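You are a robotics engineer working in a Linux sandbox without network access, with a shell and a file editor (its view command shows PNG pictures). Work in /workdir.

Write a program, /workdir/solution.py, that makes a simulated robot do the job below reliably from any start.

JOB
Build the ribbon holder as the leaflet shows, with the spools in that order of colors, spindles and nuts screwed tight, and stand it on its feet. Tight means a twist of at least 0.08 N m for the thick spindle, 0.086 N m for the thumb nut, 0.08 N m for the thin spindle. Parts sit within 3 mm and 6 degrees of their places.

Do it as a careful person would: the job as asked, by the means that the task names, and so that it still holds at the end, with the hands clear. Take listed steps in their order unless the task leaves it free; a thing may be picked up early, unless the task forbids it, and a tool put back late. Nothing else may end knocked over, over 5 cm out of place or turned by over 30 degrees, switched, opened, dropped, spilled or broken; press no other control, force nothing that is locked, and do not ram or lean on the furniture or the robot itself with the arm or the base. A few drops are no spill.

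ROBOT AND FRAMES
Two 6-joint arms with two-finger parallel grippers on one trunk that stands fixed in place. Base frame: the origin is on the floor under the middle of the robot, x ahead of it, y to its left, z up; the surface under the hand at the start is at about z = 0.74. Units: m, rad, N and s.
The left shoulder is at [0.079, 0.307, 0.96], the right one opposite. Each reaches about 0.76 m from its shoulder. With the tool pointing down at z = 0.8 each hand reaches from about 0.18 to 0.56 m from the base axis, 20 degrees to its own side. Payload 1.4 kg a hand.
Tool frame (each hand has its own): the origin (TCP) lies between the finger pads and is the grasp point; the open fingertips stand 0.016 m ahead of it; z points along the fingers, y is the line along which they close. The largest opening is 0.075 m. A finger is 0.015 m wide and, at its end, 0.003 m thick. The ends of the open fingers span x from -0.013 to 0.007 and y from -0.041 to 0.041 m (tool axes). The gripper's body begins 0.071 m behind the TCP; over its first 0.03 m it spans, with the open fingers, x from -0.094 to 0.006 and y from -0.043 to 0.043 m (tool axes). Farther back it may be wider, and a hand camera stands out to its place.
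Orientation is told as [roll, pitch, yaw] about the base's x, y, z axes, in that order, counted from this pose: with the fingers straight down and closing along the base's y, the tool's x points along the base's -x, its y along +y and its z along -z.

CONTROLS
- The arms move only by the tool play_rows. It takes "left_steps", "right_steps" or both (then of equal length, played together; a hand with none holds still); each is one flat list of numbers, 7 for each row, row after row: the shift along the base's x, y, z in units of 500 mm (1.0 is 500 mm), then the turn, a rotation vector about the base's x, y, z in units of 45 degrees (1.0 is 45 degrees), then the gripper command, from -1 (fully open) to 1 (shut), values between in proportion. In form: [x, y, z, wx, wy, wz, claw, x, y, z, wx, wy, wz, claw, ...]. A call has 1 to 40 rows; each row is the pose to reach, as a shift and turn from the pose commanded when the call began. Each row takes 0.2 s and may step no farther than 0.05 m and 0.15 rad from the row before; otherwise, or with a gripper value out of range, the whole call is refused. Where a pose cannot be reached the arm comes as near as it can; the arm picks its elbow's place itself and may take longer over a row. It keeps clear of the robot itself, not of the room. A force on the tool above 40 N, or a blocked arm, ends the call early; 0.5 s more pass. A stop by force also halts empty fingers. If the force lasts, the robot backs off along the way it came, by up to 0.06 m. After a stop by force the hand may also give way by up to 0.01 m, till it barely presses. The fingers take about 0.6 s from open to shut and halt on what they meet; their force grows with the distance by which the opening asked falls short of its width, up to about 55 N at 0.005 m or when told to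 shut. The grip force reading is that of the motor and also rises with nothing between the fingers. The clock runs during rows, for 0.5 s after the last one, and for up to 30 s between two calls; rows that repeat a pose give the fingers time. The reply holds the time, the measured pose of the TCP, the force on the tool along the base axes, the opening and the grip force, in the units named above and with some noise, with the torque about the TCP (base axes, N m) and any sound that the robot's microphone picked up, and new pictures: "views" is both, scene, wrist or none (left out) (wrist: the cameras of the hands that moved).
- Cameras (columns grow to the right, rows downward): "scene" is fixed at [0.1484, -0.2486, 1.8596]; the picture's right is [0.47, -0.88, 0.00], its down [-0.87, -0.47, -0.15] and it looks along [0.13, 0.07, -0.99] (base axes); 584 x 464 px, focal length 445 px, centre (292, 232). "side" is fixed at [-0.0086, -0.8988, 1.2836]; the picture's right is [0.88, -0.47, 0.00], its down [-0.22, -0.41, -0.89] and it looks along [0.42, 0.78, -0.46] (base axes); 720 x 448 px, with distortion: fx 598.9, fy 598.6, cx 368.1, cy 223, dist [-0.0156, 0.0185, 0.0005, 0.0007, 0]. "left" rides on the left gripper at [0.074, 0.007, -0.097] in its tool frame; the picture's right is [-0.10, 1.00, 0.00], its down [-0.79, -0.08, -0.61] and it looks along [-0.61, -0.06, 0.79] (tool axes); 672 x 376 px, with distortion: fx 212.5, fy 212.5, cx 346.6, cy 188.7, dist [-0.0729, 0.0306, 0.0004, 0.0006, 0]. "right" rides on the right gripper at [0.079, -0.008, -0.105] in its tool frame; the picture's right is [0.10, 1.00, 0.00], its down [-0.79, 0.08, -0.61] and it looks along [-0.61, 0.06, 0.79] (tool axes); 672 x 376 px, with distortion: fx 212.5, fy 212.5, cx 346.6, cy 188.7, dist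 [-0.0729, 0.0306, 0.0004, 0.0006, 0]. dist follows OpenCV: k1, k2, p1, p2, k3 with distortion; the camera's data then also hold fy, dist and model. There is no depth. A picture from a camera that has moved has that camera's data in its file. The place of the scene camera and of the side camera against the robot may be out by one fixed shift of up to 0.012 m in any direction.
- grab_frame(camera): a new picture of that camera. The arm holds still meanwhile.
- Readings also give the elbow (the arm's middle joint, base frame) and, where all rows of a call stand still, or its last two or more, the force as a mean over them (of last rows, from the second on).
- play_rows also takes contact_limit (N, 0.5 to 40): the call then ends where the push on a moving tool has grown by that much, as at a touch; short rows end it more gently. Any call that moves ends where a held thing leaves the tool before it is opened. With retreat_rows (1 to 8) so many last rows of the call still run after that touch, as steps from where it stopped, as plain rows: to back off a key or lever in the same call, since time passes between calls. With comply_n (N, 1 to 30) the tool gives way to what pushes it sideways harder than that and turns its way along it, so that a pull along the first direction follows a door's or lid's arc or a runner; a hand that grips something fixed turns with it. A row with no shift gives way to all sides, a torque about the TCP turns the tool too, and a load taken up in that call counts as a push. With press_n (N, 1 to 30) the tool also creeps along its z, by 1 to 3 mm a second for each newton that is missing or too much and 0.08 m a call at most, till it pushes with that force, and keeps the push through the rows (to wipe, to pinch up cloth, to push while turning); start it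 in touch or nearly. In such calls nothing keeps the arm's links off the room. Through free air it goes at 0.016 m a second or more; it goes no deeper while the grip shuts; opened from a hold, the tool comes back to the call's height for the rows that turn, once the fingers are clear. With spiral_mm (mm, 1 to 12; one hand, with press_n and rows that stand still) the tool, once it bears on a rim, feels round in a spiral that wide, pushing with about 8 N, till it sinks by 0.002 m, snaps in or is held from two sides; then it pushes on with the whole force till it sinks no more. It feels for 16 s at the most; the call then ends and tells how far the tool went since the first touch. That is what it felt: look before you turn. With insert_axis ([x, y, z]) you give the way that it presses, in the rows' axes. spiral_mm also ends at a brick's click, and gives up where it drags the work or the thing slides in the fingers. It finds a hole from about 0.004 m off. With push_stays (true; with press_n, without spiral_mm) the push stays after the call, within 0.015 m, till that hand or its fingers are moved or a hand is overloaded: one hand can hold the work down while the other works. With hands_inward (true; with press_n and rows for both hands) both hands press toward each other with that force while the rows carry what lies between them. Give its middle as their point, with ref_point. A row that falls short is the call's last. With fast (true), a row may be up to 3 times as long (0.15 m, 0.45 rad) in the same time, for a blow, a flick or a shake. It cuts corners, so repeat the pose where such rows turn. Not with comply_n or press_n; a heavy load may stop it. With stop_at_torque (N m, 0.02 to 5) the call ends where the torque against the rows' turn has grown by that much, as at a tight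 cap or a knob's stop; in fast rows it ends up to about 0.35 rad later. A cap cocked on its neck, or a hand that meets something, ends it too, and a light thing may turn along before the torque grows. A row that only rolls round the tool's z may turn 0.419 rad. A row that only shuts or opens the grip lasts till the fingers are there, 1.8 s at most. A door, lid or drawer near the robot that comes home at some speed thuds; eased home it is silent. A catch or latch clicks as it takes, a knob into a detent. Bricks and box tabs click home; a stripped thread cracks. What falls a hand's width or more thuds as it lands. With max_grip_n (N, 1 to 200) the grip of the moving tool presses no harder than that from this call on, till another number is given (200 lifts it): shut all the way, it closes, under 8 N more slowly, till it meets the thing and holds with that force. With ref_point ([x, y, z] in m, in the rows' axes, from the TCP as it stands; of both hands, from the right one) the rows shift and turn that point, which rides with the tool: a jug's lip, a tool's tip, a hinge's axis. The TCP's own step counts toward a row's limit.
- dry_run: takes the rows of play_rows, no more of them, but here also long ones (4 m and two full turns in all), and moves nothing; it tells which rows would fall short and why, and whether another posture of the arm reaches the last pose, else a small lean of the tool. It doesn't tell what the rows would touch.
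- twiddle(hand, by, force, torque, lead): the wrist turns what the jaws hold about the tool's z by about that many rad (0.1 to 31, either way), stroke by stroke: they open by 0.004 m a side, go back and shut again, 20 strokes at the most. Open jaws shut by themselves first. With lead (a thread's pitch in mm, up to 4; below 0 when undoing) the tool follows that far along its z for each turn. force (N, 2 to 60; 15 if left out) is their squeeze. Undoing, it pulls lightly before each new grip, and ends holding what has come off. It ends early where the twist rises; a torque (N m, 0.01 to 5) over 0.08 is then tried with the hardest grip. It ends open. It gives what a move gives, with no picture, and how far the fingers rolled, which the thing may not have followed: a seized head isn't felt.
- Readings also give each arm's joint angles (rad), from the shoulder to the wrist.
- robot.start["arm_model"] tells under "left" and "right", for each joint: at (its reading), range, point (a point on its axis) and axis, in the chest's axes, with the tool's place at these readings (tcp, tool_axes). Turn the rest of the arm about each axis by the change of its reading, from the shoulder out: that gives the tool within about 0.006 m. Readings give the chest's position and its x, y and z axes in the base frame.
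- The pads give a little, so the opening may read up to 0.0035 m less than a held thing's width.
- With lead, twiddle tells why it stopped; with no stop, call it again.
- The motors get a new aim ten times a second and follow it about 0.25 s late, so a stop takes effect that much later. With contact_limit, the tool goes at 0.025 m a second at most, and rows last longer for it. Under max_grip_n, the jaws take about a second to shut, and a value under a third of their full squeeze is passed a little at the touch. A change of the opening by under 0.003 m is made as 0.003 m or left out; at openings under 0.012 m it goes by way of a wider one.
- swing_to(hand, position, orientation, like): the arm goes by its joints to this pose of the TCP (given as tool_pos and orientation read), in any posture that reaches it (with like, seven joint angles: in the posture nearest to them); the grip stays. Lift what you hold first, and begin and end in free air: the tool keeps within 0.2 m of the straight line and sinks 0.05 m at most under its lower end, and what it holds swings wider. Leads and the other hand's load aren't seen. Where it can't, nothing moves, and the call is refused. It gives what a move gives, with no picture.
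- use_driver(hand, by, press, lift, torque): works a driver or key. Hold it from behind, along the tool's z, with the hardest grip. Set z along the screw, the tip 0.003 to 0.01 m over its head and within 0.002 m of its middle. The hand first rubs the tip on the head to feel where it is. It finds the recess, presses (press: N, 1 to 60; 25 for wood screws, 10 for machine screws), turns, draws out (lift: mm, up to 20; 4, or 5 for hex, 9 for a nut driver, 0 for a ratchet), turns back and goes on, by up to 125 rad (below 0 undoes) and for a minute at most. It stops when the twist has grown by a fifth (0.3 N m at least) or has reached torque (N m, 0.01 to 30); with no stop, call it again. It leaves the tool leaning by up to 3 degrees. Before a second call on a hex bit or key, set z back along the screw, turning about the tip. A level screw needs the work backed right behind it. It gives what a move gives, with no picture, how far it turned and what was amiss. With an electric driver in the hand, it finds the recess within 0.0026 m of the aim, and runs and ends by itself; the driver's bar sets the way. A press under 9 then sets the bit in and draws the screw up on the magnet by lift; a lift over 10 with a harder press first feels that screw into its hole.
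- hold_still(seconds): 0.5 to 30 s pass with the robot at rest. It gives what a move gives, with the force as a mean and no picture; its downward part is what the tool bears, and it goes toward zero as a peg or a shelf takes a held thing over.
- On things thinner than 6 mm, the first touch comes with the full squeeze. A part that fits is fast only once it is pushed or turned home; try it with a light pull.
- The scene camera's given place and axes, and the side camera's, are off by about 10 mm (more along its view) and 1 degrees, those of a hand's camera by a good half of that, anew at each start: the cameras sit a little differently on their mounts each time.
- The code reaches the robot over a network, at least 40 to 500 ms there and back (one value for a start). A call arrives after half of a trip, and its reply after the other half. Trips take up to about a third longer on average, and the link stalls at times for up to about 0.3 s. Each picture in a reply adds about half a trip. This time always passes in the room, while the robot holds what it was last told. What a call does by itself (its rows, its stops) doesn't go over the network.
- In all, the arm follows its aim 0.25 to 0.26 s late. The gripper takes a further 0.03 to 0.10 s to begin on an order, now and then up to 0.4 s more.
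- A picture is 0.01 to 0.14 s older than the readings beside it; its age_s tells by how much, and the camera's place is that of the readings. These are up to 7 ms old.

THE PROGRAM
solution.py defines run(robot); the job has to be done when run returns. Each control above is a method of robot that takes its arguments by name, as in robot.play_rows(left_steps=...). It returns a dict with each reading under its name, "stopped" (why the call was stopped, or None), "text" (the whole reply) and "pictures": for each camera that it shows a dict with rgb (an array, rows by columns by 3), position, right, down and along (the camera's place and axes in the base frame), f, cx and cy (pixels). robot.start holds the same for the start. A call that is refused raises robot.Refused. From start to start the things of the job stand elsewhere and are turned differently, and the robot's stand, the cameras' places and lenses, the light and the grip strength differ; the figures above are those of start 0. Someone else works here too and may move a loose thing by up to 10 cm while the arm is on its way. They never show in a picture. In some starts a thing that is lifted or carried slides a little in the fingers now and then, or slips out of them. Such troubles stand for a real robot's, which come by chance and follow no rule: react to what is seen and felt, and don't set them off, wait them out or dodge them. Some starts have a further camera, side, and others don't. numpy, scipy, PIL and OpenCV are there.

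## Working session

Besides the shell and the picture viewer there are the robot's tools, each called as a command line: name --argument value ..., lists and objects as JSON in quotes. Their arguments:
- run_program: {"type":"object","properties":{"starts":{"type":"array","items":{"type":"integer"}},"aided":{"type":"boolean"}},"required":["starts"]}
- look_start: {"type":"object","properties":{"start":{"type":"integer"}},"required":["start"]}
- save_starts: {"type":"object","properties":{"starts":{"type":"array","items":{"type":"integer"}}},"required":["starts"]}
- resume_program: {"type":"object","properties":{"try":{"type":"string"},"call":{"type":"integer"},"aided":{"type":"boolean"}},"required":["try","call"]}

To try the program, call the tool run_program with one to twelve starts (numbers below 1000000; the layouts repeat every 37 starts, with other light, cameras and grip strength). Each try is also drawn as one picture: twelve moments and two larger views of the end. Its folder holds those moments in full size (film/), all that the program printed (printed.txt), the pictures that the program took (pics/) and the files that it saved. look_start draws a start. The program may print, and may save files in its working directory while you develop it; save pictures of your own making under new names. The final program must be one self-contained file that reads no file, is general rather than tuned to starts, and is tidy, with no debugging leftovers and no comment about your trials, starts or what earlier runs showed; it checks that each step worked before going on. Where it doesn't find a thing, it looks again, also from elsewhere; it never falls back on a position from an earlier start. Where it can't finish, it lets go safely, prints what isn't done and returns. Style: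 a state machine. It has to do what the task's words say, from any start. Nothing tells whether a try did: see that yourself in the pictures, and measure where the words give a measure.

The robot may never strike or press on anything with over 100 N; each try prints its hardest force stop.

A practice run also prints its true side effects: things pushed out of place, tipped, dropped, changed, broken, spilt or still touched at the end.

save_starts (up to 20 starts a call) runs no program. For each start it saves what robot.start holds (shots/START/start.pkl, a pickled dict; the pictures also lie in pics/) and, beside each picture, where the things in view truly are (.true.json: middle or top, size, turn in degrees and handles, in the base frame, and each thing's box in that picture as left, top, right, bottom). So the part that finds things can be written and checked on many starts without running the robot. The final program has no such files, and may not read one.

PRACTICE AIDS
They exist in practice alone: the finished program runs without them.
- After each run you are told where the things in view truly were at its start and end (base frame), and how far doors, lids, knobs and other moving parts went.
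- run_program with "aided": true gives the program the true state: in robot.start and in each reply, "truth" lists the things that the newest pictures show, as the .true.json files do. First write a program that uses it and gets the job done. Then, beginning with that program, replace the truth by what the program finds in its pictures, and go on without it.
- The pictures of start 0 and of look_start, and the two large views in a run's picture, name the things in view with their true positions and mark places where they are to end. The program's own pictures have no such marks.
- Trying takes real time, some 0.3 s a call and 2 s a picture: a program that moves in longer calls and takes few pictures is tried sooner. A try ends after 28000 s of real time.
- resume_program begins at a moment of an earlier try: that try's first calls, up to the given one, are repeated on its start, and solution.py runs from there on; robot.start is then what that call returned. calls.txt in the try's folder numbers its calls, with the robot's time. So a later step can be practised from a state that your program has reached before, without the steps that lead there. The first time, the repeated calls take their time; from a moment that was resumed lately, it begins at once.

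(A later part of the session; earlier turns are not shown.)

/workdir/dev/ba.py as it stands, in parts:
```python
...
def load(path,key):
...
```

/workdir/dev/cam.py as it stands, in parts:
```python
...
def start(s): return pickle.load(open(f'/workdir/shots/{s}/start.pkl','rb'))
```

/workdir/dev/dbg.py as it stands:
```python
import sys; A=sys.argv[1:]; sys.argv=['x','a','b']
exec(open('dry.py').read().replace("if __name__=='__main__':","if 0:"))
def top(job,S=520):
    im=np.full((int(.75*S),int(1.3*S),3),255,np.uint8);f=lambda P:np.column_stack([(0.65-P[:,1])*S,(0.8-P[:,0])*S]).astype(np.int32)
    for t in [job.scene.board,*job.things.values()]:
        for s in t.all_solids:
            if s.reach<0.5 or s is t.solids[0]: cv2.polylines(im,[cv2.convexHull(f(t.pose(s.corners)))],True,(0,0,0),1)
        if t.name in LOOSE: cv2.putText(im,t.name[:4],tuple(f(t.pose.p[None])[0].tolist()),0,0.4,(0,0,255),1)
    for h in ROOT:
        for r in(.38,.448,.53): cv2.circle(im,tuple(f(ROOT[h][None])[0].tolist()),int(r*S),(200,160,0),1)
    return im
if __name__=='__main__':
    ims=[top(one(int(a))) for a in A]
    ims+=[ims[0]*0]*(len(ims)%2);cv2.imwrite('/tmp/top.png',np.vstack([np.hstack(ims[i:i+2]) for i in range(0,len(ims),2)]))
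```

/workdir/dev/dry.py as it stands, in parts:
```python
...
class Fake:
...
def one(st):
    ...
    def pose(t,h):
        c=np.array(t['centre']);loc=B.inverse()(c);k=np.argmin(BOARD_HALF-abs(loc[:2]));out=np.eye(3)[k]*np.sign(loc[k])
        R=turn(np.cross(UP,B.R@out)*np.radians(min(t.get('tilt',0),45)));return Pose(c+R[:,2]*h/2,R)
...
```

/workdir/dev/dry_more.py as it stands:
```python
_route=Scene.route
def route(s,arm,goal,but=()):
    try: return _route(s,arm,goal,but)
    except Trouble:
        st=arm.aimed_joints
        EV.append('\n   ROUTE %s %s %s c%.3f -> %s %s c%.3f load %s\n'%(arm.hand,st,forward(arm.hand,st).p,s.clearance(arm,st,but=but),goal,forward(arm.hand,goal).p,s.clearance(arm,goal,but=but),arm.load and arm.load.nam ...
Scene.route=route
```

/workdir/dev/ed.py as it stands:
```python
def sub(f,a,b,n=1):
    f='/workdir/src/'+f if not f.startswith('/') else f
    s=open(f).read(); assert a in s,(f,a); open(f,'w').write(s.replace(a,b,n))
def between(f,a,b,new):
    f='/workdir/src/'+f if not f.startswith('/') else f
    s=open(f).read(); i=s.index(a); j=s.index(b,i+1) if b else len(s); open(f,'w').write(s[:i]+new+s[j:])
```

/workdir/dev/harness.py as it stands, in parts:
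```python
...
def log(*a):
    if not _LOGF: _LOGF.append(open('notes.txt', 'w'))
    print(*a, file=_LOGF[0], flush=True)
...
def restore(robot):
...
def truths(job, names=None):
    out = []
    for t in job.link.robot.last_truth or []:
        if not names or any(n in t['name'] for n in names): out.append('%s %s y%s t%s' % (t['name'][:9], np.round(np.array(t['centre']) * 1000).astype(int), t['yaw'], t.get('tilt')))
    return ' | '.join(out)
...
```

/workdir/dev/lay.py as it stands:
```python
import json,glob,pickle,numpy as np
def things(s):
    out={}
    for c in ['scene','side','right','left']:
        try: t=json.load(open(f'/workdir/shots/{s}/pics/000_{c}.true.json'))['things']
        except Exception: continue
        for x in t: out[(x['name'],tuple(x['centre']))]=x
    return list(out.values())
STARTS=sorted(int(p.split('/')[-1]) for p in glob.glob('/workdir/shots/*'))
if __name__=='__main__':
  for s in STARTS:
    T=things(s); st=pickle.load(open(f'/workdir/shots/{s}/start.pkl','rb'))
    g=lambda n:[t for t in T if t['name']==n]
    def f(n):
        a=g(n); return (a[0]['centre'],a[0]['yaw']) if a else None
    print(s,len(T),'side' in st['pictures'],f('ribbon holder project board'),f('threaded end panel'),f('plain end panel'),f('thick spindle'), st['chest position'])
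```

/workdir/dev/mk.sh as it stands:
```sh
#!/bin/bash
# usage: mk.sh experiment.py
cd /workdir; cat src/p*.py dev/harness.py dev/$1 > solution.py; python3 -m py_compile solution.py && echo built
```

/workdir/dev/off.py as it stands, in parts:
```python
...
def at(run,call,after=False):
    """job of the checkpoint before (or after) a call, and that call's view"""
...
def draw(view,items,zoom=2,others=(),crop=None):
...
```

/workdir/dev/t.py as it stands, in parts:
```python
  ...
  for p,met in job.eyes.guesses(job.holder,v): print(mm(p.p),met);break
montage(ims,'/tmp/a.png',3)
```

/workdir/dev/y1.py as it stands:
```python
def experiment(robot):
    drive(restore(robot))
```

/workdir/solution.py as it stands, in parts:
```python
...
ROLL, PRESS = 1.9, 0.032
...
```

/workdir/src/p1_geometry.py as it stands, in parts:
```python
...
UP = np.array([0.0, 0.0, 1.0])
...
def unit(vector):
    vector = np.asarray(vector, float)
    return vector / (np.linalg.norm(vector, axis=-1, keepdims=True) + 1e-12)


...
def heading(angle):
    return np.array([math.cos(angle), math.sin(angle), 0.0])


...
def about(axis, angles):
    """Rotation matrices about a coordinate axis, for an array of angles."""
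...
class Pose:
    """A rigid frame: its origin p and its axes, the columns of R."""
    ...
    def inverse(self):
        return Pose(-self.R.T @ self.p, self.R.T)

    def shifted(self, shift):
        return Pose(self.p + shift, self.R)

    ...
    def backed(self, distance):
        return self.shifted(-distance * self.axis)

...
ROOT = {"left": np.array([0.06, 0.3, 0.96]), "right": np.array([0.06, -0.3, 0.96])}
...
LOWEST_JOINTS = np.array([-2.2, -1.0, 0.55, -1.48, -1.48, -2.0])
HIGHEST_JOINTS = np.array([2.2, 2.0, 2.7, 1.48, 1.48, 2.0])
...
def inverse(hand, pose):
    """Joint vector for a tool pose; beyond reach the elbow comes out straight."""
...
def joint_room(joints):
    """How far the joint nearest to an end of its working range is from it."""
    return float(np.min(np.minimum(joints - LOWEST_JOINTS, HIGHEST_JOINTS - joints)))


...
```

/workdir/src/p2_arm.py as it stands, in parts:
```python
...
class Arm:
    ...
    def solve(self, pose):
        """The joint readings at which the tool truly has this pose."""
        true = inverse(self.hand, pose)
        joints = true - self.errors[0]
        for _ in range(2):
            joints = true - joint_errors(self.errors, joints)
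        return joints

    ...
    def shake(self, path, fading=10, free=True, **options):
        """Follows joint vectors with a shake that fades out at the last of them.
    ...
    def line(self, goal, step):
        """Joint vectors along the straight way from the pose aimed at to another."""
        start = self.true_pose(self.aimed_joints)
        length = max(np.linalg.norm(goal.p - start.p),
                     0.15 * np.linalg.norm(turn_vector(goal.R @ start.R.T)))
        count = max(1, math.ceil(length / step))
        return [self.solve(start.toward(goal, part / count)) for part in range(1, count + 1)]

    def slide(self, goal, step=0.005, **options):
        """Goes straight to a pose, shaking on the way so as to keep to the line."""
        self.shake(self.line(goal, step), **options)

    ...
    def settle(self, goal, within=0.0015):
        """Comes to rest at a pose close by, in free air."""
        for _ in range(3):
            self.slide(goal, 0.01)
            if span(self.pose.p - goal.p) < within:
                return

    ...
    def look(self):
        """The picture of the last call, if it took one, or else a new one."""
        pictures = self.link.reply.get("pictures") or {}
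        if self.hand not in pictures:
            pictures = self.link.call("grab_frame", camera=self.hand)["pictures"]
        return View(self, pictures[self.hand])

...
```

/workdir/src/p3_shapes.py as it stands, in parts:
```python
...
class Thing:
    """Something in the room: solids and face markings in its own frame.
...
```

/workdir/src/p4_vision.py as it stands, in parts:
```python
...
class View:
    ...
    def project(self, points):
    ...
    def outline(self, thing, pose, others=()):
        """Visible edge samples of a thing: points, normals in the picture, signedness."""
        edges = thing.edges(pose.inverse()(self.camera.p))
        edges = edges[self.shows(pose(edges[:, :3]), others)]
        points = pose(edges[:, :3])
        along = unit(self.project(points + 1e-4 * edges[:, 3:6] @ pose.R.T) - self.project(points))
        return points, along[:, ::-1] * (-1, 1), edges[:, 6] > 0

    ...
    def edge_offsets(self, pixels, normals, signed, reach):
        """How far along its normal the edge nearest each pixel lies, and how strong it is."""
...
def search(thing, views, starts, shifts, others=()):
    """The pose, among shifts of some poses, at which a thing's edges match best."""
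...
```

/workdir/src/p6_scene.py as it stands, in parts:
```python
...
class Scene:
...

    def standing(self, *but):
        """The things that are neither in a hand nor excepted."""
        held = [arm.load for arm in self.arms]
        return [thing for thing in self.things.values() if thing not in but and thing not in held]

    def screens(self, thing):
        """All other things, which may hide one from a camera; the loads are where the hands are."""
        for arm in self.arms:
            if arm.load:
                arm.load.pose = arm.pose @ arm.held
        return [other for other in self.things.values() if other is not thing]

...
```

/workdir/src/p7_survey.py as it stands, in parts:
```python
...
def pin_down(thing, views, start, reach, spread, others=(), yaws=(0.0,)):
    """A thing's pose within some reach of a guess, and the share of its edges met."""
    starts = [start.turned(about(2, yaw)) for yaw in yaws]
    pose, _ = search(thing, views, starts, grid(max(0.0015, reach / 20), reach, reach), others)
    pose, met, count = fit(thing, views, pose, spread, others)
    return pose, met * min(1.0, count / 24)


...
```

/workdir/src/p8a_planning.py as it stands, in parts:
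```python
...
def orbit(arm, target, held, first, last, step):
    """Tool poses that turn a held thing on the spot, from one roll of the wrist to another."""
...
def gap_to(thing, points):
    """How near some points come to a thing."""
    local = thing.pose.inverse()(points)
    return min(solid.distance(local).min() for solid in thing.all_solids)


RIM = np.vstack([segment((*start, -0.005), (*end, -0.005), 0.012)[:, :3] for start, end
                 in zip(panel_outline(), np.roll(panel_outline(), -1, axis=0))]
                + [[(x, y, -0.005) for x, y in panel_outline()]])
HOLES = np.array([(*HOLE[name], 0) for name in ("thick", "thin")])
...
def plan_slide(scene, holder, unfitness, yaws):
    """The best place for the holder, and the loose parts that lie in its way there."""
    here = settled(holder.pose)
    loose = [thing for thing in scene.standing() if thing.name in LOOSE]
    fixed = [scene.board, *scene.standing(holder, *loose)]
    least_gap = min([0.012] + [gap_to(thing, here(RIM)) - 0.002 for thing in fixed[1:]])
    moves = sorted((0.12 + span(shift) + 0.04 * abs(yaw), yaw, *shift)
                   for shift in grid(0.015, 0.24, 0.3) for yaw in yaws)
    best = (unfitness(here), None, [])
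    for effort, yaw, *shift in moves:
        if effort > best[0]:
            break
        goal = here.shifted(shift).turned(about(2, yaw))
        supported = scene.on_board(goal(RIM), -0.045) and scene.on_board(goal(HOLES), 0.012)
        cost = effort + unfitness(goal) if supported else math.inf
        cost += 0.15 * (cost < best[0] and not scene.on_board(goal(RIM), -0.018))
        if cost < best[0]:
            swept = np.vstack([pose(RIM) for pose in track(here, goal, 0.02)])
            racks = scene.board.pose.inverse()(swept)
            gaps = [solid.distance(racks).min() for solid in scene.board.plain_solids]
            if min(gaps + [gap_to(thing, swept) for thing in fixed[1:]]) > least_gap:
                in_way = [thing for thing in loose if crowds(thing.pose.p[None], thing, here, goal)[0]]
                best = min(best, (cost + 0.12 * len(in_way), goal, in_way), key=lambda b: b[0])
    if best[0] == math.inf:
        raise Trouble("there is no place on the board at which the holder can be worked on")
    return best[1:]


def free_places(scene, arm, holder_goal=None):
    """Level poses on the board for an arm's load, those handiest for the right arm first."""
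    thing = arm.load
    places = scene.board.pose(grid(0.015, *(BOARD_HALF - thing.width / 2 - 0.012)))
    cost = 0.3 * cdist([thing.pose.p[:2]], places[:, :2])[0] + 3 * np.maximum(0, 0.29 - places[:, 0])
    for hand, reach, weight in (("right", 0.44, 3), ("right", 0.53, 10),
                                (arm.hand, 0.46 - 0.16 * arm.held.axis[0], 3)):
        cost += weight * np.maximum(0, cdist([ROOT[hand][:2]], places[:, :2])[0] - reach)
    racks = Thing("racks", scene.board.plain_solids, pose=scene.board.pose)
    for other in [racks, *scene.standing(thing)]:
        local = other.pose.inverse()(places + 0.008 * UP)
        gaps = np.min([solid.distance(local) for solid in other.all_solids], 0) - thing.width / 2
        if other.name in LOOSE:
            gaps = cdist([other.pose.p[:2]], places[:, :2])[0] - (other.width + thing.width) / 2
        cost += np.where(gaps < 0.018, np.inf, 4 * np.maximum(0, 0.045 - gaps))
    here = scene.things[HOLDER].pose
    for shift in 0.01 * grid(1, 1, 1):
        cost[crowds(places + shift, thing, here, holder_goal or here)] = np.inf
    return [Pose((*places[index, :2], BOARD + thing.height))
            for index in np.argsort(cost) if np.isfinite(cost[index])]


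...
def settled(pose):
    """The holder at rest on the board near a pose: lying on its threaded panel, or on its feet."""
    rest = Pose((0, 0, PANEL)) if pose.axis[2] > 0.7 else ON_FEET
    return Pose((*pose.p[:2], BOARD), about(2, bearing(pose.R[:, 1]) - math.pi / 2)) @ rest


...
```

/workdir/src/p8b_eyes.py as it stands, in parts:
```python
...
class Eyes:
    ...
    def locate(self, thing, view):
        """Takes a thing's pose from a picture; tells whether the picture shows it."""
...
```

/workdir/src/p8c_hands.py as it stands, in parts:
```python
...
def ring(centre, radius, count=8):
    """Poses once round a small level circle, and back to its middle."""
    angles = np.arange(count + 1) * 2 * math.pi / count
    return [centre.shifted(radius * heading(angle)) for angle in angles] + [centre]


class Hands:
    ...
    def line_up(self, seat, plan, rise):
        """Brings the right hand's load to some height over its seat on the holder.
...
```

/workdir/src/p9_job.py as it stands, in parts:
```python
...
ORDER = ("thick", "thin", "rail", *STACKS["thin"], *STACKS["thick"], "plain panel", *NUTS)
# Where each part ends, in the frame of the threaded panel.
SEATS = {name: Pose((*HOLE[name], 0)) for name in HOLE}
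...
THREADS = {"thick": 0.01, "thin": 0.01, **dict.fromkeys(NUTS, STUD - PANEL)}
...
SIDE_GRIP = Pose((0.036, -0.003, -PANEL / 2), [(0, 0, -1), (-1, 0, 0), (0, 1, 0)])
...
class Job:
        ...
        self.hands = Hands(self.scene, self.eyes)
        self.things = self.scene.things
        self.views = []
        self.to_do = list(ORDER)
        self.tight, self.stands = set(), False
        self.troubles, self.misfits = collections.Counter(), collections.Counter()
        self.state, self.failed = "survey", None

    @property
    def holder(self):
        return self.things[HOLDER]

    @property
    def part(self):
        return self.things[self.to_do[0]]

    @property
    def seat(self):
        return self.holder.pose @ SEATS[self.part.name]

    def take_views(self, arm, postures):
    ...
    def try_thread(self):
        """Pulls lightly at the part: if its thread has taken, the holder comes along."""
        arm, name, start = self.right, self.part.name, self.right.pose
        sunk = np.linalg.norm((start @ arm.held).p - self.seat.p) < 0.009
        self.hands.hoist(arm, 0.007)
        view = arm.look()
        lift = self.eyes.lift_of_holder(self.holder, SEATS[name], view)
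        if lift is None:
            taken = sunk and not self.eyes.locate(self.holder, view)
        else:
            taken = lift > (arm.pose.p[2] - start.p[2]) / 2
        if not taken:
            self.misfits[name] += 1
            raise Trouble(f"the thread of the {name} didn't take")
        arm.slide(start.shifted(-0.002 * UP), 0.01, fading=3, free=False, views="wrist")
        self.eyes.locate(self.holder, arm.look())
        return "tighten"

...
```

```bash
cd /workdir/dev; pkill -f dry.py; cat /tmp/d1.txt /tmp/d2.txt | sed 's/ t [0-9]* calls [0-9]* pics [0-9]*//' | cut -c1-200
```

```text
0 cpu 35 room -0.01  drag-thr(0.40,-0.19) LLLL r-lead(0.52,-0.07,-106)  r-lead(0.37,-0.13,-106)  r-lead(0.52,-0.07,-106)  
1 cpu 39 room -0.05 R drag-thr(0.40,-0.17) LLLRL r-lead(0.53,-0.07,-106)  r-lead(0.43,-0.16,-140) R r-lead(0.56,-0.13,-114)  
2 cpu 40 room 0.01 R drag-thr(0.35,-0.11) LLLLLLLL r-lead(0.49,0.01,-98)  r-lead(0.38,-0.09,-132)  r-lead(0.48,0.01,-98)  
3 cpu 40 room -0.01  drag-thr(0.35,-0.05) LLLLLLL r-lead(0.47,0.06,-90)  r-lead(0.38,-0.06,-124) R r-lead(0.51,-0.00,-98)  
4 cpu 46 room -0.00 RR drag-thr(0.33,-0.08) LLLLLL r-lead(0.45,0.05,-90)  r-lead(0.32,-0.04,-107) R r-lead(0.45,0.05,-90)  
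5 cpu 56 room -0.00 R drag-thr(0.32,-0.07) LRLLLLL r-lead(0.41,0.11,-82)  r-lead(0.32,-0.04,-116) R r-lead(0.45,0.05,-90)  
6 cpu 48 room -0.06 R drag-thr(0.33,-0.09) LRLLLL r-lead(0.39,0.11,-82)  r-lead(0.32,-0.03,-116) R r-lead(0.39,0.11,-82)  
7 cpu 47 room -0.03  drag-thr(0.35,-0.09) LLLLLLL r-lead(0.48,0.00,-98)  r-lead(0.36,-0.07,-132) R r-lead(0.48,0.00,-97)  
8 cpu 47 room 0.00 R drag-thr(0.39,-0.07) LLLLLLLR r-lead(0.45,0.07,-90)  r-lead(0.43,-0.08,-124) R r-lead(0.54,-0.07,-106)  
9 cpu 40 room -0.03  drag-thr(0.37,-0.11) RLLLLLL r-lead(0.49,-0.02,-98)  r-lead(0.38,-0.11,-132)  r-lead(0.49,-0.02,-97)  
10 cpu 45 room -0.02 RRR drag-thr(0.39,-0.16) LLLR r-lead(0.52,-0.07,-106)  r-lead(0.40,-0.15,-140) R r-lead(0.52,-0.07,-106)  
11 cpu 30 room -0.00 LRL r-lead(0.52,-0.06,-105)  r-lead(0.37,-0.13,-105)  r-lead(0.52,-0.06,-105)  
19 cpu 48 room -0.02 R drag-thr(0.38,-0.16) LLLLRLL r-lead(0.53,-0.07,-106)  r-lead(0.40,-0.15,-140)  r-lead(0.53,-0.07,-106)  
20 cpu 48 room -0.04 R drag-thr(0.34,-0.09) LRLLLL r-lead(0.40,0.10,-82)  r-lead(0.31,-0.02,-116) R r-lead(0.40,0.10,-82)  
21 cpu 44 room 0.07 R drag-thr(0.37,-0.12) LLLLLLL r-lead(0.45,0.06,-89)  r-lead(0.33,-0.06,-107) R r-lead(0.45,0.06,-90)  
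22 cpu 32 room 0.01  drag-thr(0.36,-0.09) LRLLLLL FAIL place_holder ['plain panel'] Trouble('there is no place on the board at which the holder can be worked on')
23 cpu 40 room -0.02 R drag-thr(0.37,-0.08) LLLLLL r-lead(0.49,-0.01,-98)  r-lead(0.42,-0.08,-132)  r-lead(0.49,-0.01,-98)  
24 cpu 29 room -0.04  drag-thr(0.26,-0.03) LLRLLLLL r-lead(0.38,0.11,-82)  r-lead(0.28,-0.01,-99)  drag-nut(0.18,-0.22)  FAIL take_part ['nut 1'] Trouble('neither hand can get at the nut 1')
25 cpu 39 room -0.02 RR drag-thr(0.39,-0.18) LLRLLL r-lead(0.54,-0.07,-106)  r-lead(0.41,-0.18,-140) R r-lead(0.57,-0.13,-114)  
26 cpu 41 room -0.00 RRR drag-thr(0.34,-0.09) LLLLL r-lead(0.49,0.03,-97)  r-lead(0.37,-0.09,-132) R r-lead(0.49,0.01,-98)  
27 cpu 33 room -0.03 LLRL r-lead(0.49,-0.02,-98)  r-lead(0.35,-0.11,-97)  r-lead(0.49,-0.00,-97)  
28 cpu 36 room -0.01 RR drag-thr(0.36,-0.13) LRLL r-lead(0.49,0.01,-98)  r-lead(0.36,-0.07,-132) R r-lead(0.49,0.01,-98)  
29 cpu 42 room 0.04 R drag-thr(0.40,-0.13) LLRLL r-lead(0.53,-0.07,-106)  r-lead(0.38,-0.10,-140)  r-lead(0.49,-0.01,-97)  
30 cpu 43 room -0.03 R drag-thr(0.36,-0.12) LLLLLLL r-lead(0.51,-0.00,-97)  r-lead(0.36,-0.11,-98)  r-lead(0.51,-0.00,-97)  
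31 cpu 46 room 0.07 LR drag-thr(0.29,-0.04) LLLLLL r-lead(0.38,0.13,-82)  r-lead(0.33,-0.05,-116)  r-lead(0.48,0.01,-98)  
```

```bash
cd /workdir/dev; python3 - <<'E'
import sys; sys.path.insert(0,'/workdir/dev')
from ed import *
between('p9_job.py','''        handle = min(map(span''','    def place_holder','''        if joint_room(inverse("right", tool)) < 0:
            return math.inf
        room = min(joint_room(self.right.solve(tool.backed(back))) for back in (0, 0.04))
        handle = min(map(span, pose(HOLES) - ROOT["right"]))
        beyond = 2 * max(0.0, handle - 0.5) + 8 * max(0.0, handle - 0.535)
        return 3 * max(0.0, 0.15 - room) + beyond if room > 0.04 else math.inf

''')
E
./mk.sh y1.py; (python3 dry.py 22 12 13 14 15 16 17 > /tmp/d1.txt 2>&1 &) ; (python3 dry.py 55 32 33 34 35 36 > /tmp/d2.txt 2>&1 &); ls ../runs/029_start11/ck | tail -4
```

```text
built
0482_place_holder_01306.9_0.498_0.443.pkl
0498_take_part_01342.0_0.349_0.443.pkl
0504_start_thread_01358.0_0.284_0.443.pkl
0509_try_thread_01382.1_0.381_0.443.pkl
```

resume_program --try "029_start11" --call 504 --aided true

```text
start 11: the program ran to its end; ended at 1972 s after 214 calls; force stops 0; side effects: none; picture: runs/031_start11/film.png
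truly, at the start (base frame, m): threaded end panel middle [0.417, -0.192, 0.755], turned -88.0 degrees; broad ribbon spool middle [0.498, 0.033, 0.765], turned -7.0 degrees; broad ribbon spool middle [0.311, -0.156, 0.765], turned -95.0 degrees; broad ribbon spool middle [0.548, 0.128, 0.765], turned 19.0 degrees; narrow ribbon spool middle [0.568, -0.186, 0.759], turned -153.0 degrees; narrow ribbon spool middle [0.365, -0.042, 0.759], turned 1.0 degrees; narrow ribbon spool middle [0.496, 0.211, 0.759], turned 15.0 degrees; narrow ribbon spool middle [0.259, 0.084, 0.759], turned -53.0 degrees; narrow ribbon spool middle [0.272, -0.014, 0.759], turned -34.0 degrees; cross rail middle [0.322, -0.557, 0.815], turned -88.0 degrees; plain end panel middle [0.45, -0.491, 0.794], turned -88.0 degrees; thick spindle middle [0.318, -0.457, 0.822], turned -88.0 degrees; thumb nut middle [0.415, -0.545, 0.757], turned 79.0 degrees; thin spindle middle [0.32, -0.507, 0.822], turned -88.0 degrees; thumb nut middle [0.286, -0.355, 0.757], turned -173.0 degrees; ribbon holder project board middle [0.432, -0.192, 0.752], turned -88.0 degrees
truly, at the end (base frame, m): threaded end panel middle [0.293, -0.208, 0.796], turned 107.0 degrees; broad ribbon spool middle [0.302, -0.163, 0.801], turned 107.0 degrees; broad ribbon spool middle [0.334, -0.153, 0.801], turned -74.0 degrees; broad ribbon spool middle [0.365, -0.144, 0.8], turned 109.0 degrees; narrow ribbon spool middle [0.321, -0.241, 0.803], turned 111.0 degrees; narrow ribbon spool middle [0.34, -0.235, 0.803], turned 104.0 degrees; narrow ribbon spool middle [0.359, -0.229, 0.802], turned -75.0 degrees; narrow ribbon spool middle [0.378, -0.223, 0.802], turned 105.0 degrees; narrow ribbon spool middle [0.398, -0.217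, 0.802], turned 107.0 degrees; cross rail middle [0.348, -0.192, 0.764], turned 103.0 degrees; plain end panel middle [0.404, -0.174, 0.794], turned -73.0 degrees; thick spindle middle [0.343, -0.15, 0.802], turned -72.0 degrees; thumb nut middle [0.405, -0.131, 0.801], turned -72.0 degrees; thin spindle middle [0.367, -0.227, 0.803], turned 103.0 degrees; thumb nut middle [0.429, -0.207, 0.802], turned -66.0 degrees; ribbon holder project board middle [0.433, -0.192, 0.752], turned -88.0 degrees
try_thread: the thread of the nut 2 didn't take.
try_thread: the thread of the nut 2 didn't take.
```

View /workdir/runs/031_start11/film.png

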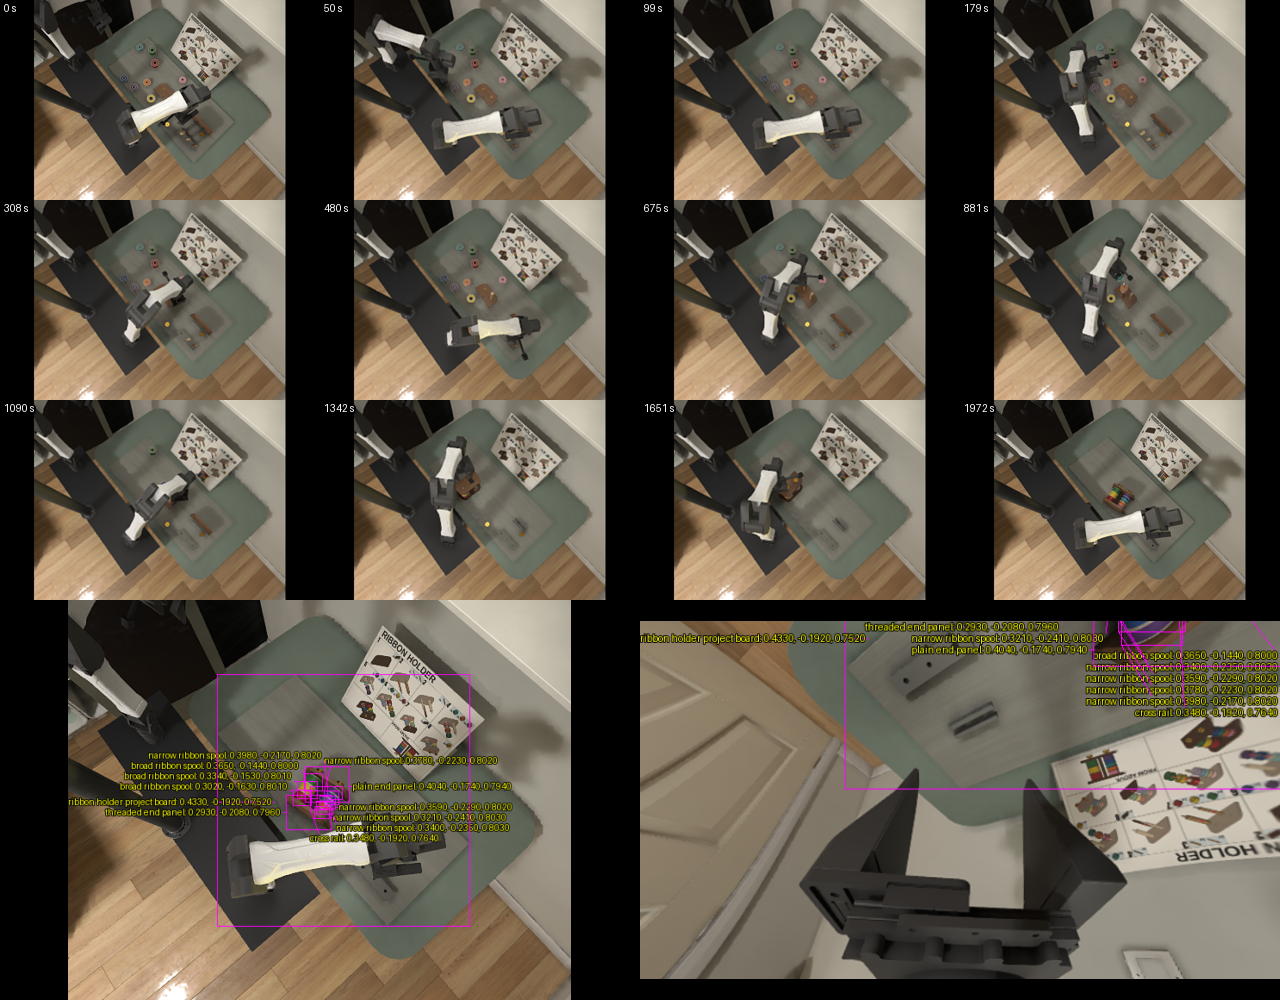

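```bash
cd /workdir; cat > dev/show.py <<'E'
import sys,re
# compact view of notes: show.py run [from [to]] [-a]
a=[x for x in sys.argv[1:] if x!='-a'];lo=int(a[1]) if len(a)>1 else 0;hi=int(a[2]) if len(a)>2 else 1e9;n=0;st=''
for l in open(f'/workdir/runs/{a[0]}/notes.txt'):
    m=re.search(r'^\W*\[(\d+)\]|=== call (\d+)',l)
    if m: n=int(m[1] or m[2])
    if '===' in l: st=l.split('NEXT')[1].split()[0]
    if not lo<=n<=hi or "['taken']" in l: continue
    if st=='tighten' and '-a' not in sys.argv and '===' not in l and 'stroke True' not in l and '!!!' not in l and 'False [' not in l[:40].replace('stroke',''): continue
    l=re.sub(r'\s+',' ',l).replace('[ ','[').replace('threaded panel','H').replace(' cpu','c')
    print(l[:190])
E
python3 dev/show.py 031_start11; cat /tmp/d1.txt /tmp/d2.txt | grep -c . ; grep FAIL /tmp/d1.txt /tmp/d2.txt
```

```text
RESUMED /workdir/runs/029_start11/ck/0504_start_thread_01358.0_0.284_0.443.pkl 504 
 [506] gauge nut 1 [-3.9 0.4 6.1] axis [-0.0031 0.0003 -1. ] 0.97/30 0.96/28 
 [506] locate r H True [332.6 -92.3 760.9] yaw -91.6 tilt [-0.2 0.4] 0.74/99 TRUE [344 -91 755] y179.0 t0 
 [507] settled [-0.9 -0.1 -1.5] [-0.2 0.3 0. ] 
 [509] stroke False t 1382.2 [372.3 -99.7 902.2] yaw 96.3 tilt [-0.6 1. ] roll 107.6 aim-p [0.3 3. -7.3] open 26.6 F [1.5 -0.9 3.8] Mz 0.07 
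=== call 509 time 1382.2c 2 NEXT try_thread ['nut 1'] 
 [513] lift None 0.50/237 
 [513] locate r H False [332.6 -92.3 760.9] yaw -91.6 tilt [-0.2 0.4] 0.47/235 0.47/235 0.21/192 TRUE [344 -102 765] y180.0 t2 
 [514] locate r H True [331.5 -102.3 762.4] yaw -90.7 tilt [-1.5 0.6] 0.71/231 TRUE [343 -102 756] y180.0 t2 
=== call 514 time 1398.7c 10 NEXT tighten ['nut 1'] 
 [526] locate r H False [332.4 -102.3 762.2] yaw -88.6 tilt [-0.4 1. ] 0.55/240 0.55/240 0.44/194 TRUE [345 -101 756] y-178.0 t1 
 [567] stroke True t 1555.5 [378.6 -112.8 898.1] yaw -145.9 tilt [0. -0.9] roll -5.5 aim-p [0. 0. 0.] open 26.3 F [1. 2.2 0.2] Mz -0.14 
 [573] stroke True t 1563.6 [383.2 -115.7 893.9] yaw -38.8 tilt [-1.4 -0.5] roll -106.6 aim-p [0. 0. 0.] open 26.6 F [1.2 1.8 3.5] Mz -0.2 
=== call 576 time 1568.5c 18 NEXT check_part ['nut 1'] 
 [579] locate r H True [338.8 -110.5 761.1] yaw -81.8 tilt [0.2 0.3] 0.96/91 TRUE [351 -109 755] y-172.0 t0 
 [579] height nut 1 -0.7 0.93/40 
=== call 579 time 1573.9c 18 NEXT place_holder ['nut 2'] 
=== call 579 time 1573.9c 18 NEXT take_part ['nut 2'] 
 [583] locate r nut 2 True [392.3 -547.7 763.3] yaw -0.0 tilt [0. -0.] 1.00/42 TRUE [415 -545 757] y79.0 t0 
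 [585] grip r nut 2 t 1594.1 [395.7 -545.5 770.1] yaw 29.9 tilt [0.1 0. ] roll 105.7 aim-p [-0.6 -0.4 -0.9] open 26.3 F [-1.3 0.8 -0.7] Mz 0.0 
=== call 586 time 1596.1c 19 NEXT start_thread ['nut 2'] 
 [589] gauge nut 2 [-3.5 0.2 6.4] axis [0.0068 0.0006 -1. ] 1.00/30 0.89/28 
 [589] locate r H True [338.6 -110.7 761.5] yaw -81.7 tilt [0.1 0.3] 0.82/62 TRUE [351 -109 755] y-172.0 t0 
 [590] settled [-0.9 -0.2 0.6] [-0.5 0.2 0.1] 
 [592] stroke False t 1625.6 [301.5 -118.5 911.3] yaw 98.6 tilt [2.2 -0. ] roll 107.0 aim-p [-1.4 -2.8 -15.3] open 26.3 F [-0.8 -1.9 7.1] Mz 0.07 
=== call 592 time 1625.6c 20 NEXT try_thread ['nut 2'] 
 [594] lift -2.4 0.73/115 
!!! [594] TROUBLE try_thread ['nut 2'] the thread of the nut 2 didn't take 
=== call 594 time 1628.2c 24 NEXT recover ['nut 2'] 
=== call 595 time 1634.0c 24 NEXT start_thread ['nut 2'] 
 [598] gauge nut 2 [-3.3 0.3 6.2] axis [0.0092 0.0013 -1. ] 1.00/30 1.00/30 
 [598] locate r H True [338.7 -110.7 761.6] yaw -81.6 tilt [0.2 0.3] 0.87/61 TRUE [351 -109 755] y-172.0 t0 
 [600] settled [0.1 -0.6 0.1] [-0.2 -0. 0. ] 
 [601] settled [-0.2 -0.5 -0.5] [-0.2 0. 0. ] 
 [603] stroke False t 1666.7 [301.1 -119.5 911.4] yaw 97.9 tilt [2.5 0.8] roll 107.1 aim-p [1.5 -3.3 -15.4] open 26.3 F [-0.2 -1.2 6.7] Mz 0.04 
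=== call 603 time 1666.7c 25 NEXT try_thread ['nut 2'] 
 [605] lift 2.5 0.66/117 
!!! [605] TROUBLE try_thread ['nut 2'] the thread of the nut 2 didn't take 
=== call 605 time 1669.3c 27 NEXT recover ['nut 2'] 
=== call 606 time 1674.2c 27 NEXT start_thread ['nut 2'] 
 [609] gauge nut 2 [-2.1 0.2 6.9] axis [0.0101 0.0014 -0.9999] 0.97/30 0.93/30 
 [609] locate r H True [338.9 -110.9 761.5] yaw -81.8 tilt [0.1 0.3] 0.86/63 TRUE [351 -109 755] y-172.0 t0 
 [610] settled [-1.4 -0.2 -0. ] [-0.2 0. -0.1] 
 [611] settled [-0. -0.3 0.2] [-0.2 -0. 0.1] 
 [613] stroke False t 1703.9 [301. -121.2 907.3] yaw 98.2 tilt [0.9 -0.2] roll 107.6 aim-p [-2.6 -0.3 -10.9] open 26.3 F [0.8 -0.4 4.9] Mz 0.05 
=== call 613 time 1703.9c 28 NEXT try_thread ['nut 2'] 
 [617] lift 14.1 0.60/211 
 [618] locate r H True [332.4 -115.1 761.3] yaw -82.4 tilt [0.6 0.7] 0.75/218 TRUE [343 -113 755] y-173.0 t0 
=== call 618 time 1715.0c 31 NEXT tighten ['nut 2'] 
 [671] stroke True t 1863.3 [297.5 -127.4 899.7] yaw -147.2 tilt [0.6 -1.3] roll 0.5 aim-p [0. 0. 0.] open 26.9 F [-1.2 -0.1 -0.7] Mz -0.14 
 [677] stroke True t 1871.5 [302.4 -129.2 898. ] yaw -32.7 tilt [-0.9 -0.9] roll -105.5 aim-p [0. 0. 0.] open 26.9 F [0.9 1.6 2. ] Mz -0.2 
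=== call 680 time 1876.3c 32 NEXT check_part ['nut 2'] 
 [683] locate r H True [337.5 -113.8 761.3] yaw -77.5 tilt [0. 0.2] 1.00/74 TRUE [350 -112 755] y-167.0 t0 
 [683] height nut 2 0.6 0.95/42 
=== call 683 time 1881.2c 32 NEXT place_holder [] 
 [685] locate r H True [337.3 -114. 761.3] yaw -77.5 tilt [-0. 0.2] 0.97/74 TRUE [350 -112 755] y-167.0 t0 
 [689] grip r H t 1895.8 [300.6 -136.7 900.8] yaw -92.4 tilt [14.5 -0.7] roll -54.8 aim-p [-0.3 0.7 -0.5] open 26.9 F [0.5 0.1 -0.3] Mz 0.04 
 [695] let go t 1910.9 [429.3 22.2 897.7] yaw -105.2 tilt [14. -3.7] roll -35.2 aim-p [1.4 -0.3 0.8] open 52.1 F [-1.5 -0.6 -0.6] Mz 0.0 
 [696] led to [472.3 36. 761. ] yaw -90.0 tilt [0. 0.] guess [461.2 27.4 761. ] yaw -90.2 tilt [0. 0.] 
 [699] locate r H True [464.5 27.5 761.3] yaw -90.8 tilt [0.6 0.6] 0.59/126 TRUE [472 36 755] y180.0 t0 
=== call 699 time 1918.4c 34 NEXT stand_up [] 
 [703] locate r H True [459.2 33.5 760.6] yaw -91.6 tilt [1. 0.9] 0.65/247 TRUE [472 36 755] y180.0 t0 
 [706] grip r H t 1938.5 [456.1 -5. 868.9] yaw 178.5 tilt [-89.2 2.3] roll 91.0 aim-p [0.6 0.4 2. ] open 11.8 F [-1.1 -0.3 -0.3] Mz -0.09 
 [713] let go t 1960.9 [385. -170.3 838.4] yaw 106.2 tilt [-0.4 -0.3] roll 86.2 aim-p [-1.5 0.7 -19. ] open 29.7 F [-0.6 -0.3 -1.4] Mz 0.0 
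=== call 714 time 1963.2c 41 NEXT inspect [] 
 [717] locate r H True [284.3 -206.8 795.6] yaw 32.3 tilt [25.3 -85.9] 0.61/197 TRUE [293 -208 796] y107.0 t91 
=== call 717 time 1969.5c 41 NEXT finish [] 
=== call 718 time 1972.4c 41 NEXT done [] 
13
/tmp/d1.txt:22 t 895 calls 507 pics 52 cpu 34 room 0.01  drag-thr(0.36,-0.09) LRLLLLL FAIL place_holder ['plain panel'] Trouble('there is no place on the board at which the holder can be worked on')
```

```bash
cd /workdir/dev; cat > /tmp/d22.py <<'E'
import sys; sys.argv=['x']; exec(open('dbg.py').read().replace("if __name__=='__main__':\n    ims","if 0:\n    ims"))
job=one(22);print(job.right.errors[0],job.scene.board.pose.p)
for y in np.arange(0.2,-0.16,-0.05):
    row=[]
    for x in np.arange(0.35,0.66,0.05):
        best=max((min(joint_room(job.right.solve((Pose((x,y,.761),about(2,np.radians(a)))@SEATS['plain panel']@SIDE_GRIP).backed(b))) for b in(0,.04)),a) for a in range(-170,-20,4))
        t=Pose((x,y,.761),about(2,np.radians(best[1])))@SEATS['plain panel']@SIDE_GRIP;q=job.right.solve(t.backed(.04));k=np.argmin(np.minimum(q-LOWEST_JOINTS,HIGHEST_JOINTS-q))
        row.append('%5.2f %4d j%d'%(*best,k))
    print('%5.2f'%y,' | '.join(row))
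print(q)
E
python3 /tmp/d22.py; python3 - <<'E'
import pickle,numpy as np
d=pickle.load(open('/workdir/shots/0/start.pkl','rb'))
print([j['range'] for j in (d['arm_model']['right'] if isinstance(d['arm_model']['right'],list) else d['arm_model']['right']['joints'])])
E
```

```text
Traceback (most recent call last):
  File "/tmp/d22.py", line 1, in <module>
    import sys; sys.argv=['x']; exec(open('dbg.py').read().replace("if __name__=='__main__':\n    ims","if 0:\n    ims"))
                                ~~~~^^^^^^^^^^^^^^^^^^^^^^^^^^^^^^^^^^^^^^^^^^^^^^^^^^^^^^^^^^^^^^^^^^^^^^^^^^^^^^^^^^^^^
  File "<string>", line 2, in <module>
  File "<string>", line 5, in <module>
ModuleNotFoundError: No module named 'lay'
Traceback (most recent call last):
  File "<stdin>", line 3, in <module>
KeyError: 'joints'
```

```bash
cd /workdir/dev; PYTHONPATH=. python3 /tmp/d22.py; python3 - <<'E'
import pickle,numpy as np
d=pickle.load(open('/workdir/shots/0/start.pkl','rb'))
m=d['arm_model']['right'];print(str(m)[:100]); print([v.get('range') for k in m for v in (m[k] if isinstance(m[k],list) else [m[k]]) if isinstance(v,dict)], m.get('range'))
E
```

```text
{'at': [0.01326, 0.20124, 0.0, 1.66295, 1.27915, 1.55963, 0.011], 'range': [[-2.58309, 3.01942], [-1
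[] [[-2.58309, 3.01942], [-1.53589, 2.05949], [0.0, 0.0], [0.03491, 3.05433], [-1.53589, 1.53589], [0.03491, 3.10669], [-2.05949, 2.05949]]Traceback (most recent call last):
  File "/tmp/d22.py", line 1, in <module>
    import sys; sys.argv=['x']; exec(open('dbg.py').read().replace("if __name__=='__main__':\n    ims","if 0:\n    ims"))
                                ~~~~^^^^^^^^^^^^^^^^^^^^^^^^^^^^^^^^^^^^^^^^^^^^^^^^^^^^^^^^^^^^^^^^^^^^^^^^^^^^^^^^^^^^^
  File "<string>", line 2, in <module>
  File "<string>", line 4, in <module>
  File "/workdir/src/p1_geometry.py", line 15, in <module>
    import cv2
ModuleNotFoundError: No module named 'cv2'
```

```bash
cd /workdir/dev; cp /tmp/d22.py ./tmp.py; python3 tmp.py
```

```text
22 t 895 calls 507 pics 52 cpu 34 room 0.01  drag-thr(0.36,-0.09) LRLLLLL FAIL place_holder ['plain panel'] Trouble('there is no place on the board at which the holder can be worked on')
[ 0.019  0.025 -0.007 -0.014  0.009  0.024] [0.44  0.045 0.749]
 0.20  0.27  -78 j3 |  0.33  -82 j4 |  0.39  -90 j3 |  0.45  -94 j5 |  0.45 -106 j5 |  0.45 -122 j5 |  0.44 -150 j5
 0.15  0.17  -78 j3 |  0.24  -82 j4 |  0.31  -90 j3 |  0.39  -94 j4 |  0.45 -102 j5 |  0.45 -114 j5 |  0.45 -130 j5
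 0.10  0.09  -78 j3 |  0.14  -82 j4 |  0.24  -90 j3 |  0.29  -94 j4 |  0.40 -102 j3 |  0.45 -106 j5 |  0.45 -122 j5
 0.05 -0.00  -78 j4 |  0.08  -86 j3 |  0.14  -90 j4 |  0.24  -98 j3 |  0.32 -102 j4 |  0.41 -110 j3 |  0.45 -114 j5
 0.00 -0.07  -82 j3 | -0.01  -90 j3 |  0.10  -94 j3 |  0.16  -98 j4 |  0.26 -106 j3 |  0.37 -110 j4 |  0.45 -118 j3
-0.05 -0.20  -90 j3 | -0.08  -90 j4 |  0.03  -98 j3 |  0.12 -102 j4 |  0.19 -106 j4 |  0.31 -114 j3 |  0.42 -118 j4
-0.10 -0.38  -98 j3 | -0.14  -98 j3 | -0.02 -102 j3 |  0.07 -106 j4 |  0.16 -110 j4 |  0.25 -118 j3 |  0.38 -122 j3
-0.15 -0.37 -102 j3 | -0.29 -110 j3 | -0.08 -106 j4 |  0.02 -110 j4 |  0.12 -114 j4 |  0.22 -122 j3 |  0.33 -126 j3
[-0.164  1.108  1.605 -1.147 -1.097  1.547]
```

```bash
cd /workdir/dev; python3 - <<'E'
import sys; sys.path.insert(0,'/workdir/dev')
from ed import *
between('p8a_planning.py','    fixed = [scene.board','    moves = sorted','''    fixed = [scene.racks, *scene.standing(holder, *loose)]
    least_gap = min([0.012] + [gap_to(thing, here(RIM)) - 0.003 for thing in fixed])
''')
between('p8a_planning.py','            racks = scene.board.pose.inverse()(swept)','                in_way =','''            if min(gap_to(thing, swept) for thing in fixed) > least_gap:
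''')
sub('p8a_planning.py','''    racks = Thing("racks", scene.board.plain_solids, pose=scene.board.pose)
    for other in [racks, ''','''    for other in [scene.racks, ''')
sub('p6_scene.py','''    def standing(self''','''    @property
    def racks(self):
        return Thing("racks", self.board.plain_solids, pose=self.board.pose)

    def standing(self''')
sub('p9_job.py','''        self.eyes.locate(self.holder, arm.look())
        return "tighten"''','''        drift = (arm.pose @ arm.held).p - self.seat.p
        self.holder.pose = self.holder.pose.shifted(drift * (1, 1, 0))
        self.eyes.locate(self.holder, arm.look())
        return "tighten"''')
E
python3 dry.py 22 22 | head -1; cat > anl.py <<'E'
# holder fits: met and strong share, at true and false poses
from off import *
import re
run=sys.argv[1];ims=[]
for c in map(int,sys.argv[2:]):
    job,v=at(run,c,True);H=job.holder;o=job.scene.screens(H)
    pose,met=pin_down(H,[v],settled(H.pose),0.02,(0.01,0.01,0.005,0.05,0.05,0.1),o,np.radians((-4,0,4)))
    pts,n,s=v.outline(H,pose,o);off,st=v.edge_offsets(v.project(pts),n,s,1.5);print(c,'%.2f'%met,'strong %.2f'%(st>4.9).mean(),'met|strong %.2f'%(abs(off[st>4.9])<0.8).mean())
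    ims.append(draw(v,[(H,pose)],1,o))
cv2.imwrite('/tmp/a.png',np.vstack([np.hstack(ims[i:i+2]) for i in range(0,len(ims),2)]))
E
python3 anl.py 031_start11 526 598 699 717
```

```text
22 t 1311 calls 695 pics 79 cpu 47 room -0.03  drag-thr(0.36,-0.09) LRLLLLL r-lead(0.49,0.00,-98)  r-lead(0.35,-0.07,-115)  r-lead(0.49,0.00,-98)  
526 0.74 strong 0.92 met|strong 0.80
598 0.80 strong 0.97 met|strong 0.85
699 0.87 strong 0.97 met|strong 0.91
717 0.63 strong 0.67 met|strong 0.94Traceback (most recent call last):
  File "/workdir/dev/dry.py", line 75, in <module>
    for st in [int(a) for a in sys.argv[1:]] or lay.STARTS: one(st)
                                                            ~~~^^^^
  File "/workdir/dev/dry.py", line 71, in one
    print(st,'t %d calls %d pics %d cpu %d room %.2f'%(rob.t,rob.n,rob.pics,time.process_time()-t0,rob.worst),''.join(e if len(e)==1 else ' '+e+' ' for e in EV),err,flush=True)
    ~~~~~^^^^^^^^^^^^^^^^^^^^^^^^^^^^^^^^^^^^^^^^^^^^^^^^^^^^^^^^^^^^^^^^^^^^^^^^^^^^^^^^^^^^^^^^^^^^^^^^^^^^^^^^^^^^^^^^^^^^^^^^^^^^^^^^^^^^^^^^^^^^^^^^^^^^^^^^^^^^^^^^^^^^^^^
BrokenPipeError: [Errno 32] Broken pipe
Exception ignored on flushing sys.stdout:
BrokenPipeError: [Errno 32] Broken pipe
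```

View /tmp/a.png

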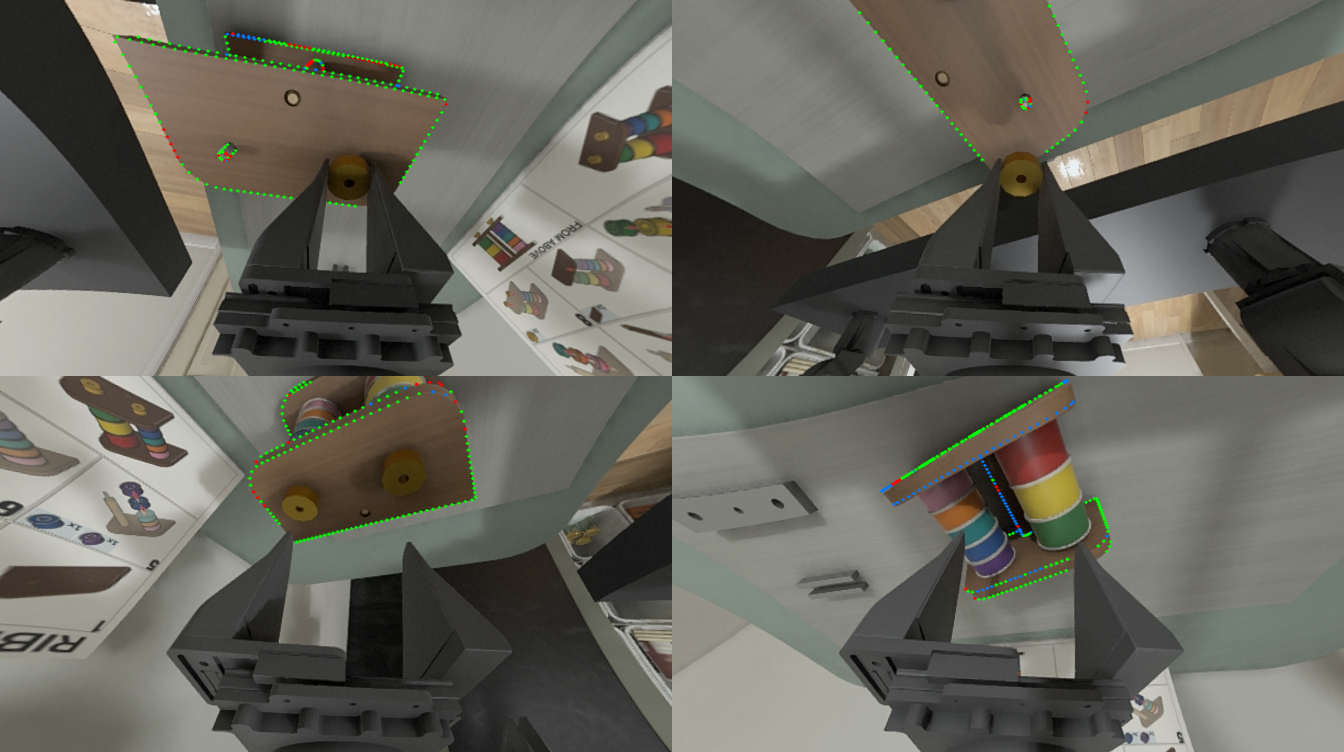

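```bash
cd /workdir/dev; cat > y2.py <<'E'
def experiment(robot):
    job = restore(robot); arm = job.right; name = job.part.name; thread = THREADS[name]
    home = job.hands.line_up(SEATS[name], lambda seat: orbit(arm, seat, arm.held, -ROLL, ROLL, 1.0)[0], thread + 0.01)
    up = job.holder.pose.axis; along = unit(home.R[:, 0] * (1, 1, 0)); across = np.cross(UP, along)
    def spiral(c, r, turns, n): return [c.shifted(r * min(1, (i + 2) / (n * (1 - 0.7 / turns))) * heading(2 * math.pi * turns * i / n)) for i in range(n)] + [c]
    for label, press, path in (('none', .006, lambda c: []), ('ring1.5', .006, lambda c: ring(c, .0015)), ('sp5', .006, lambda c: spiral(c, .005, 2, 24)), ('sp8', .006, lambda c: spiral(c, .008, 2.5, 36)), ('sp8hard', .010, lambda c: spiral(c, .008, 2.5, 36))):
        out = []
        for dx, dy in ((0, 0), (2, 0), (-2, 0), (3.5, 0), (-3.5, 0), (0, 3), (0, -3)):
            spot = home.shifted((dx * along + dy * across) / 1000)
            arm.settle(spot.shifted((thread + 0.008) * up), 0.001)
            p = spot.shifted((thread - press) * up)
            arm.shake(arm.line(p, 0.003) + [arm.solve(q) for q in path(p)], fading=5, free=False)
            d = arm.pose.p - home.p; out.append('(%s,%s): %.1f %.1f z%.1f' % (dx, dy, d @ along * 1e3, d @ across * 1e3, d @ up * 1e3))
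            arm.slide(arm.pose.shifted(0.012 * up), fading=2, free=False)
        log('RES', label, ' | '.join(out)); job.link.robot.grab_frame(camera='right'); log('RES', truths(job, ['thread', 'thin']))
E
./mk.sh y2.py
```

```text
built
```

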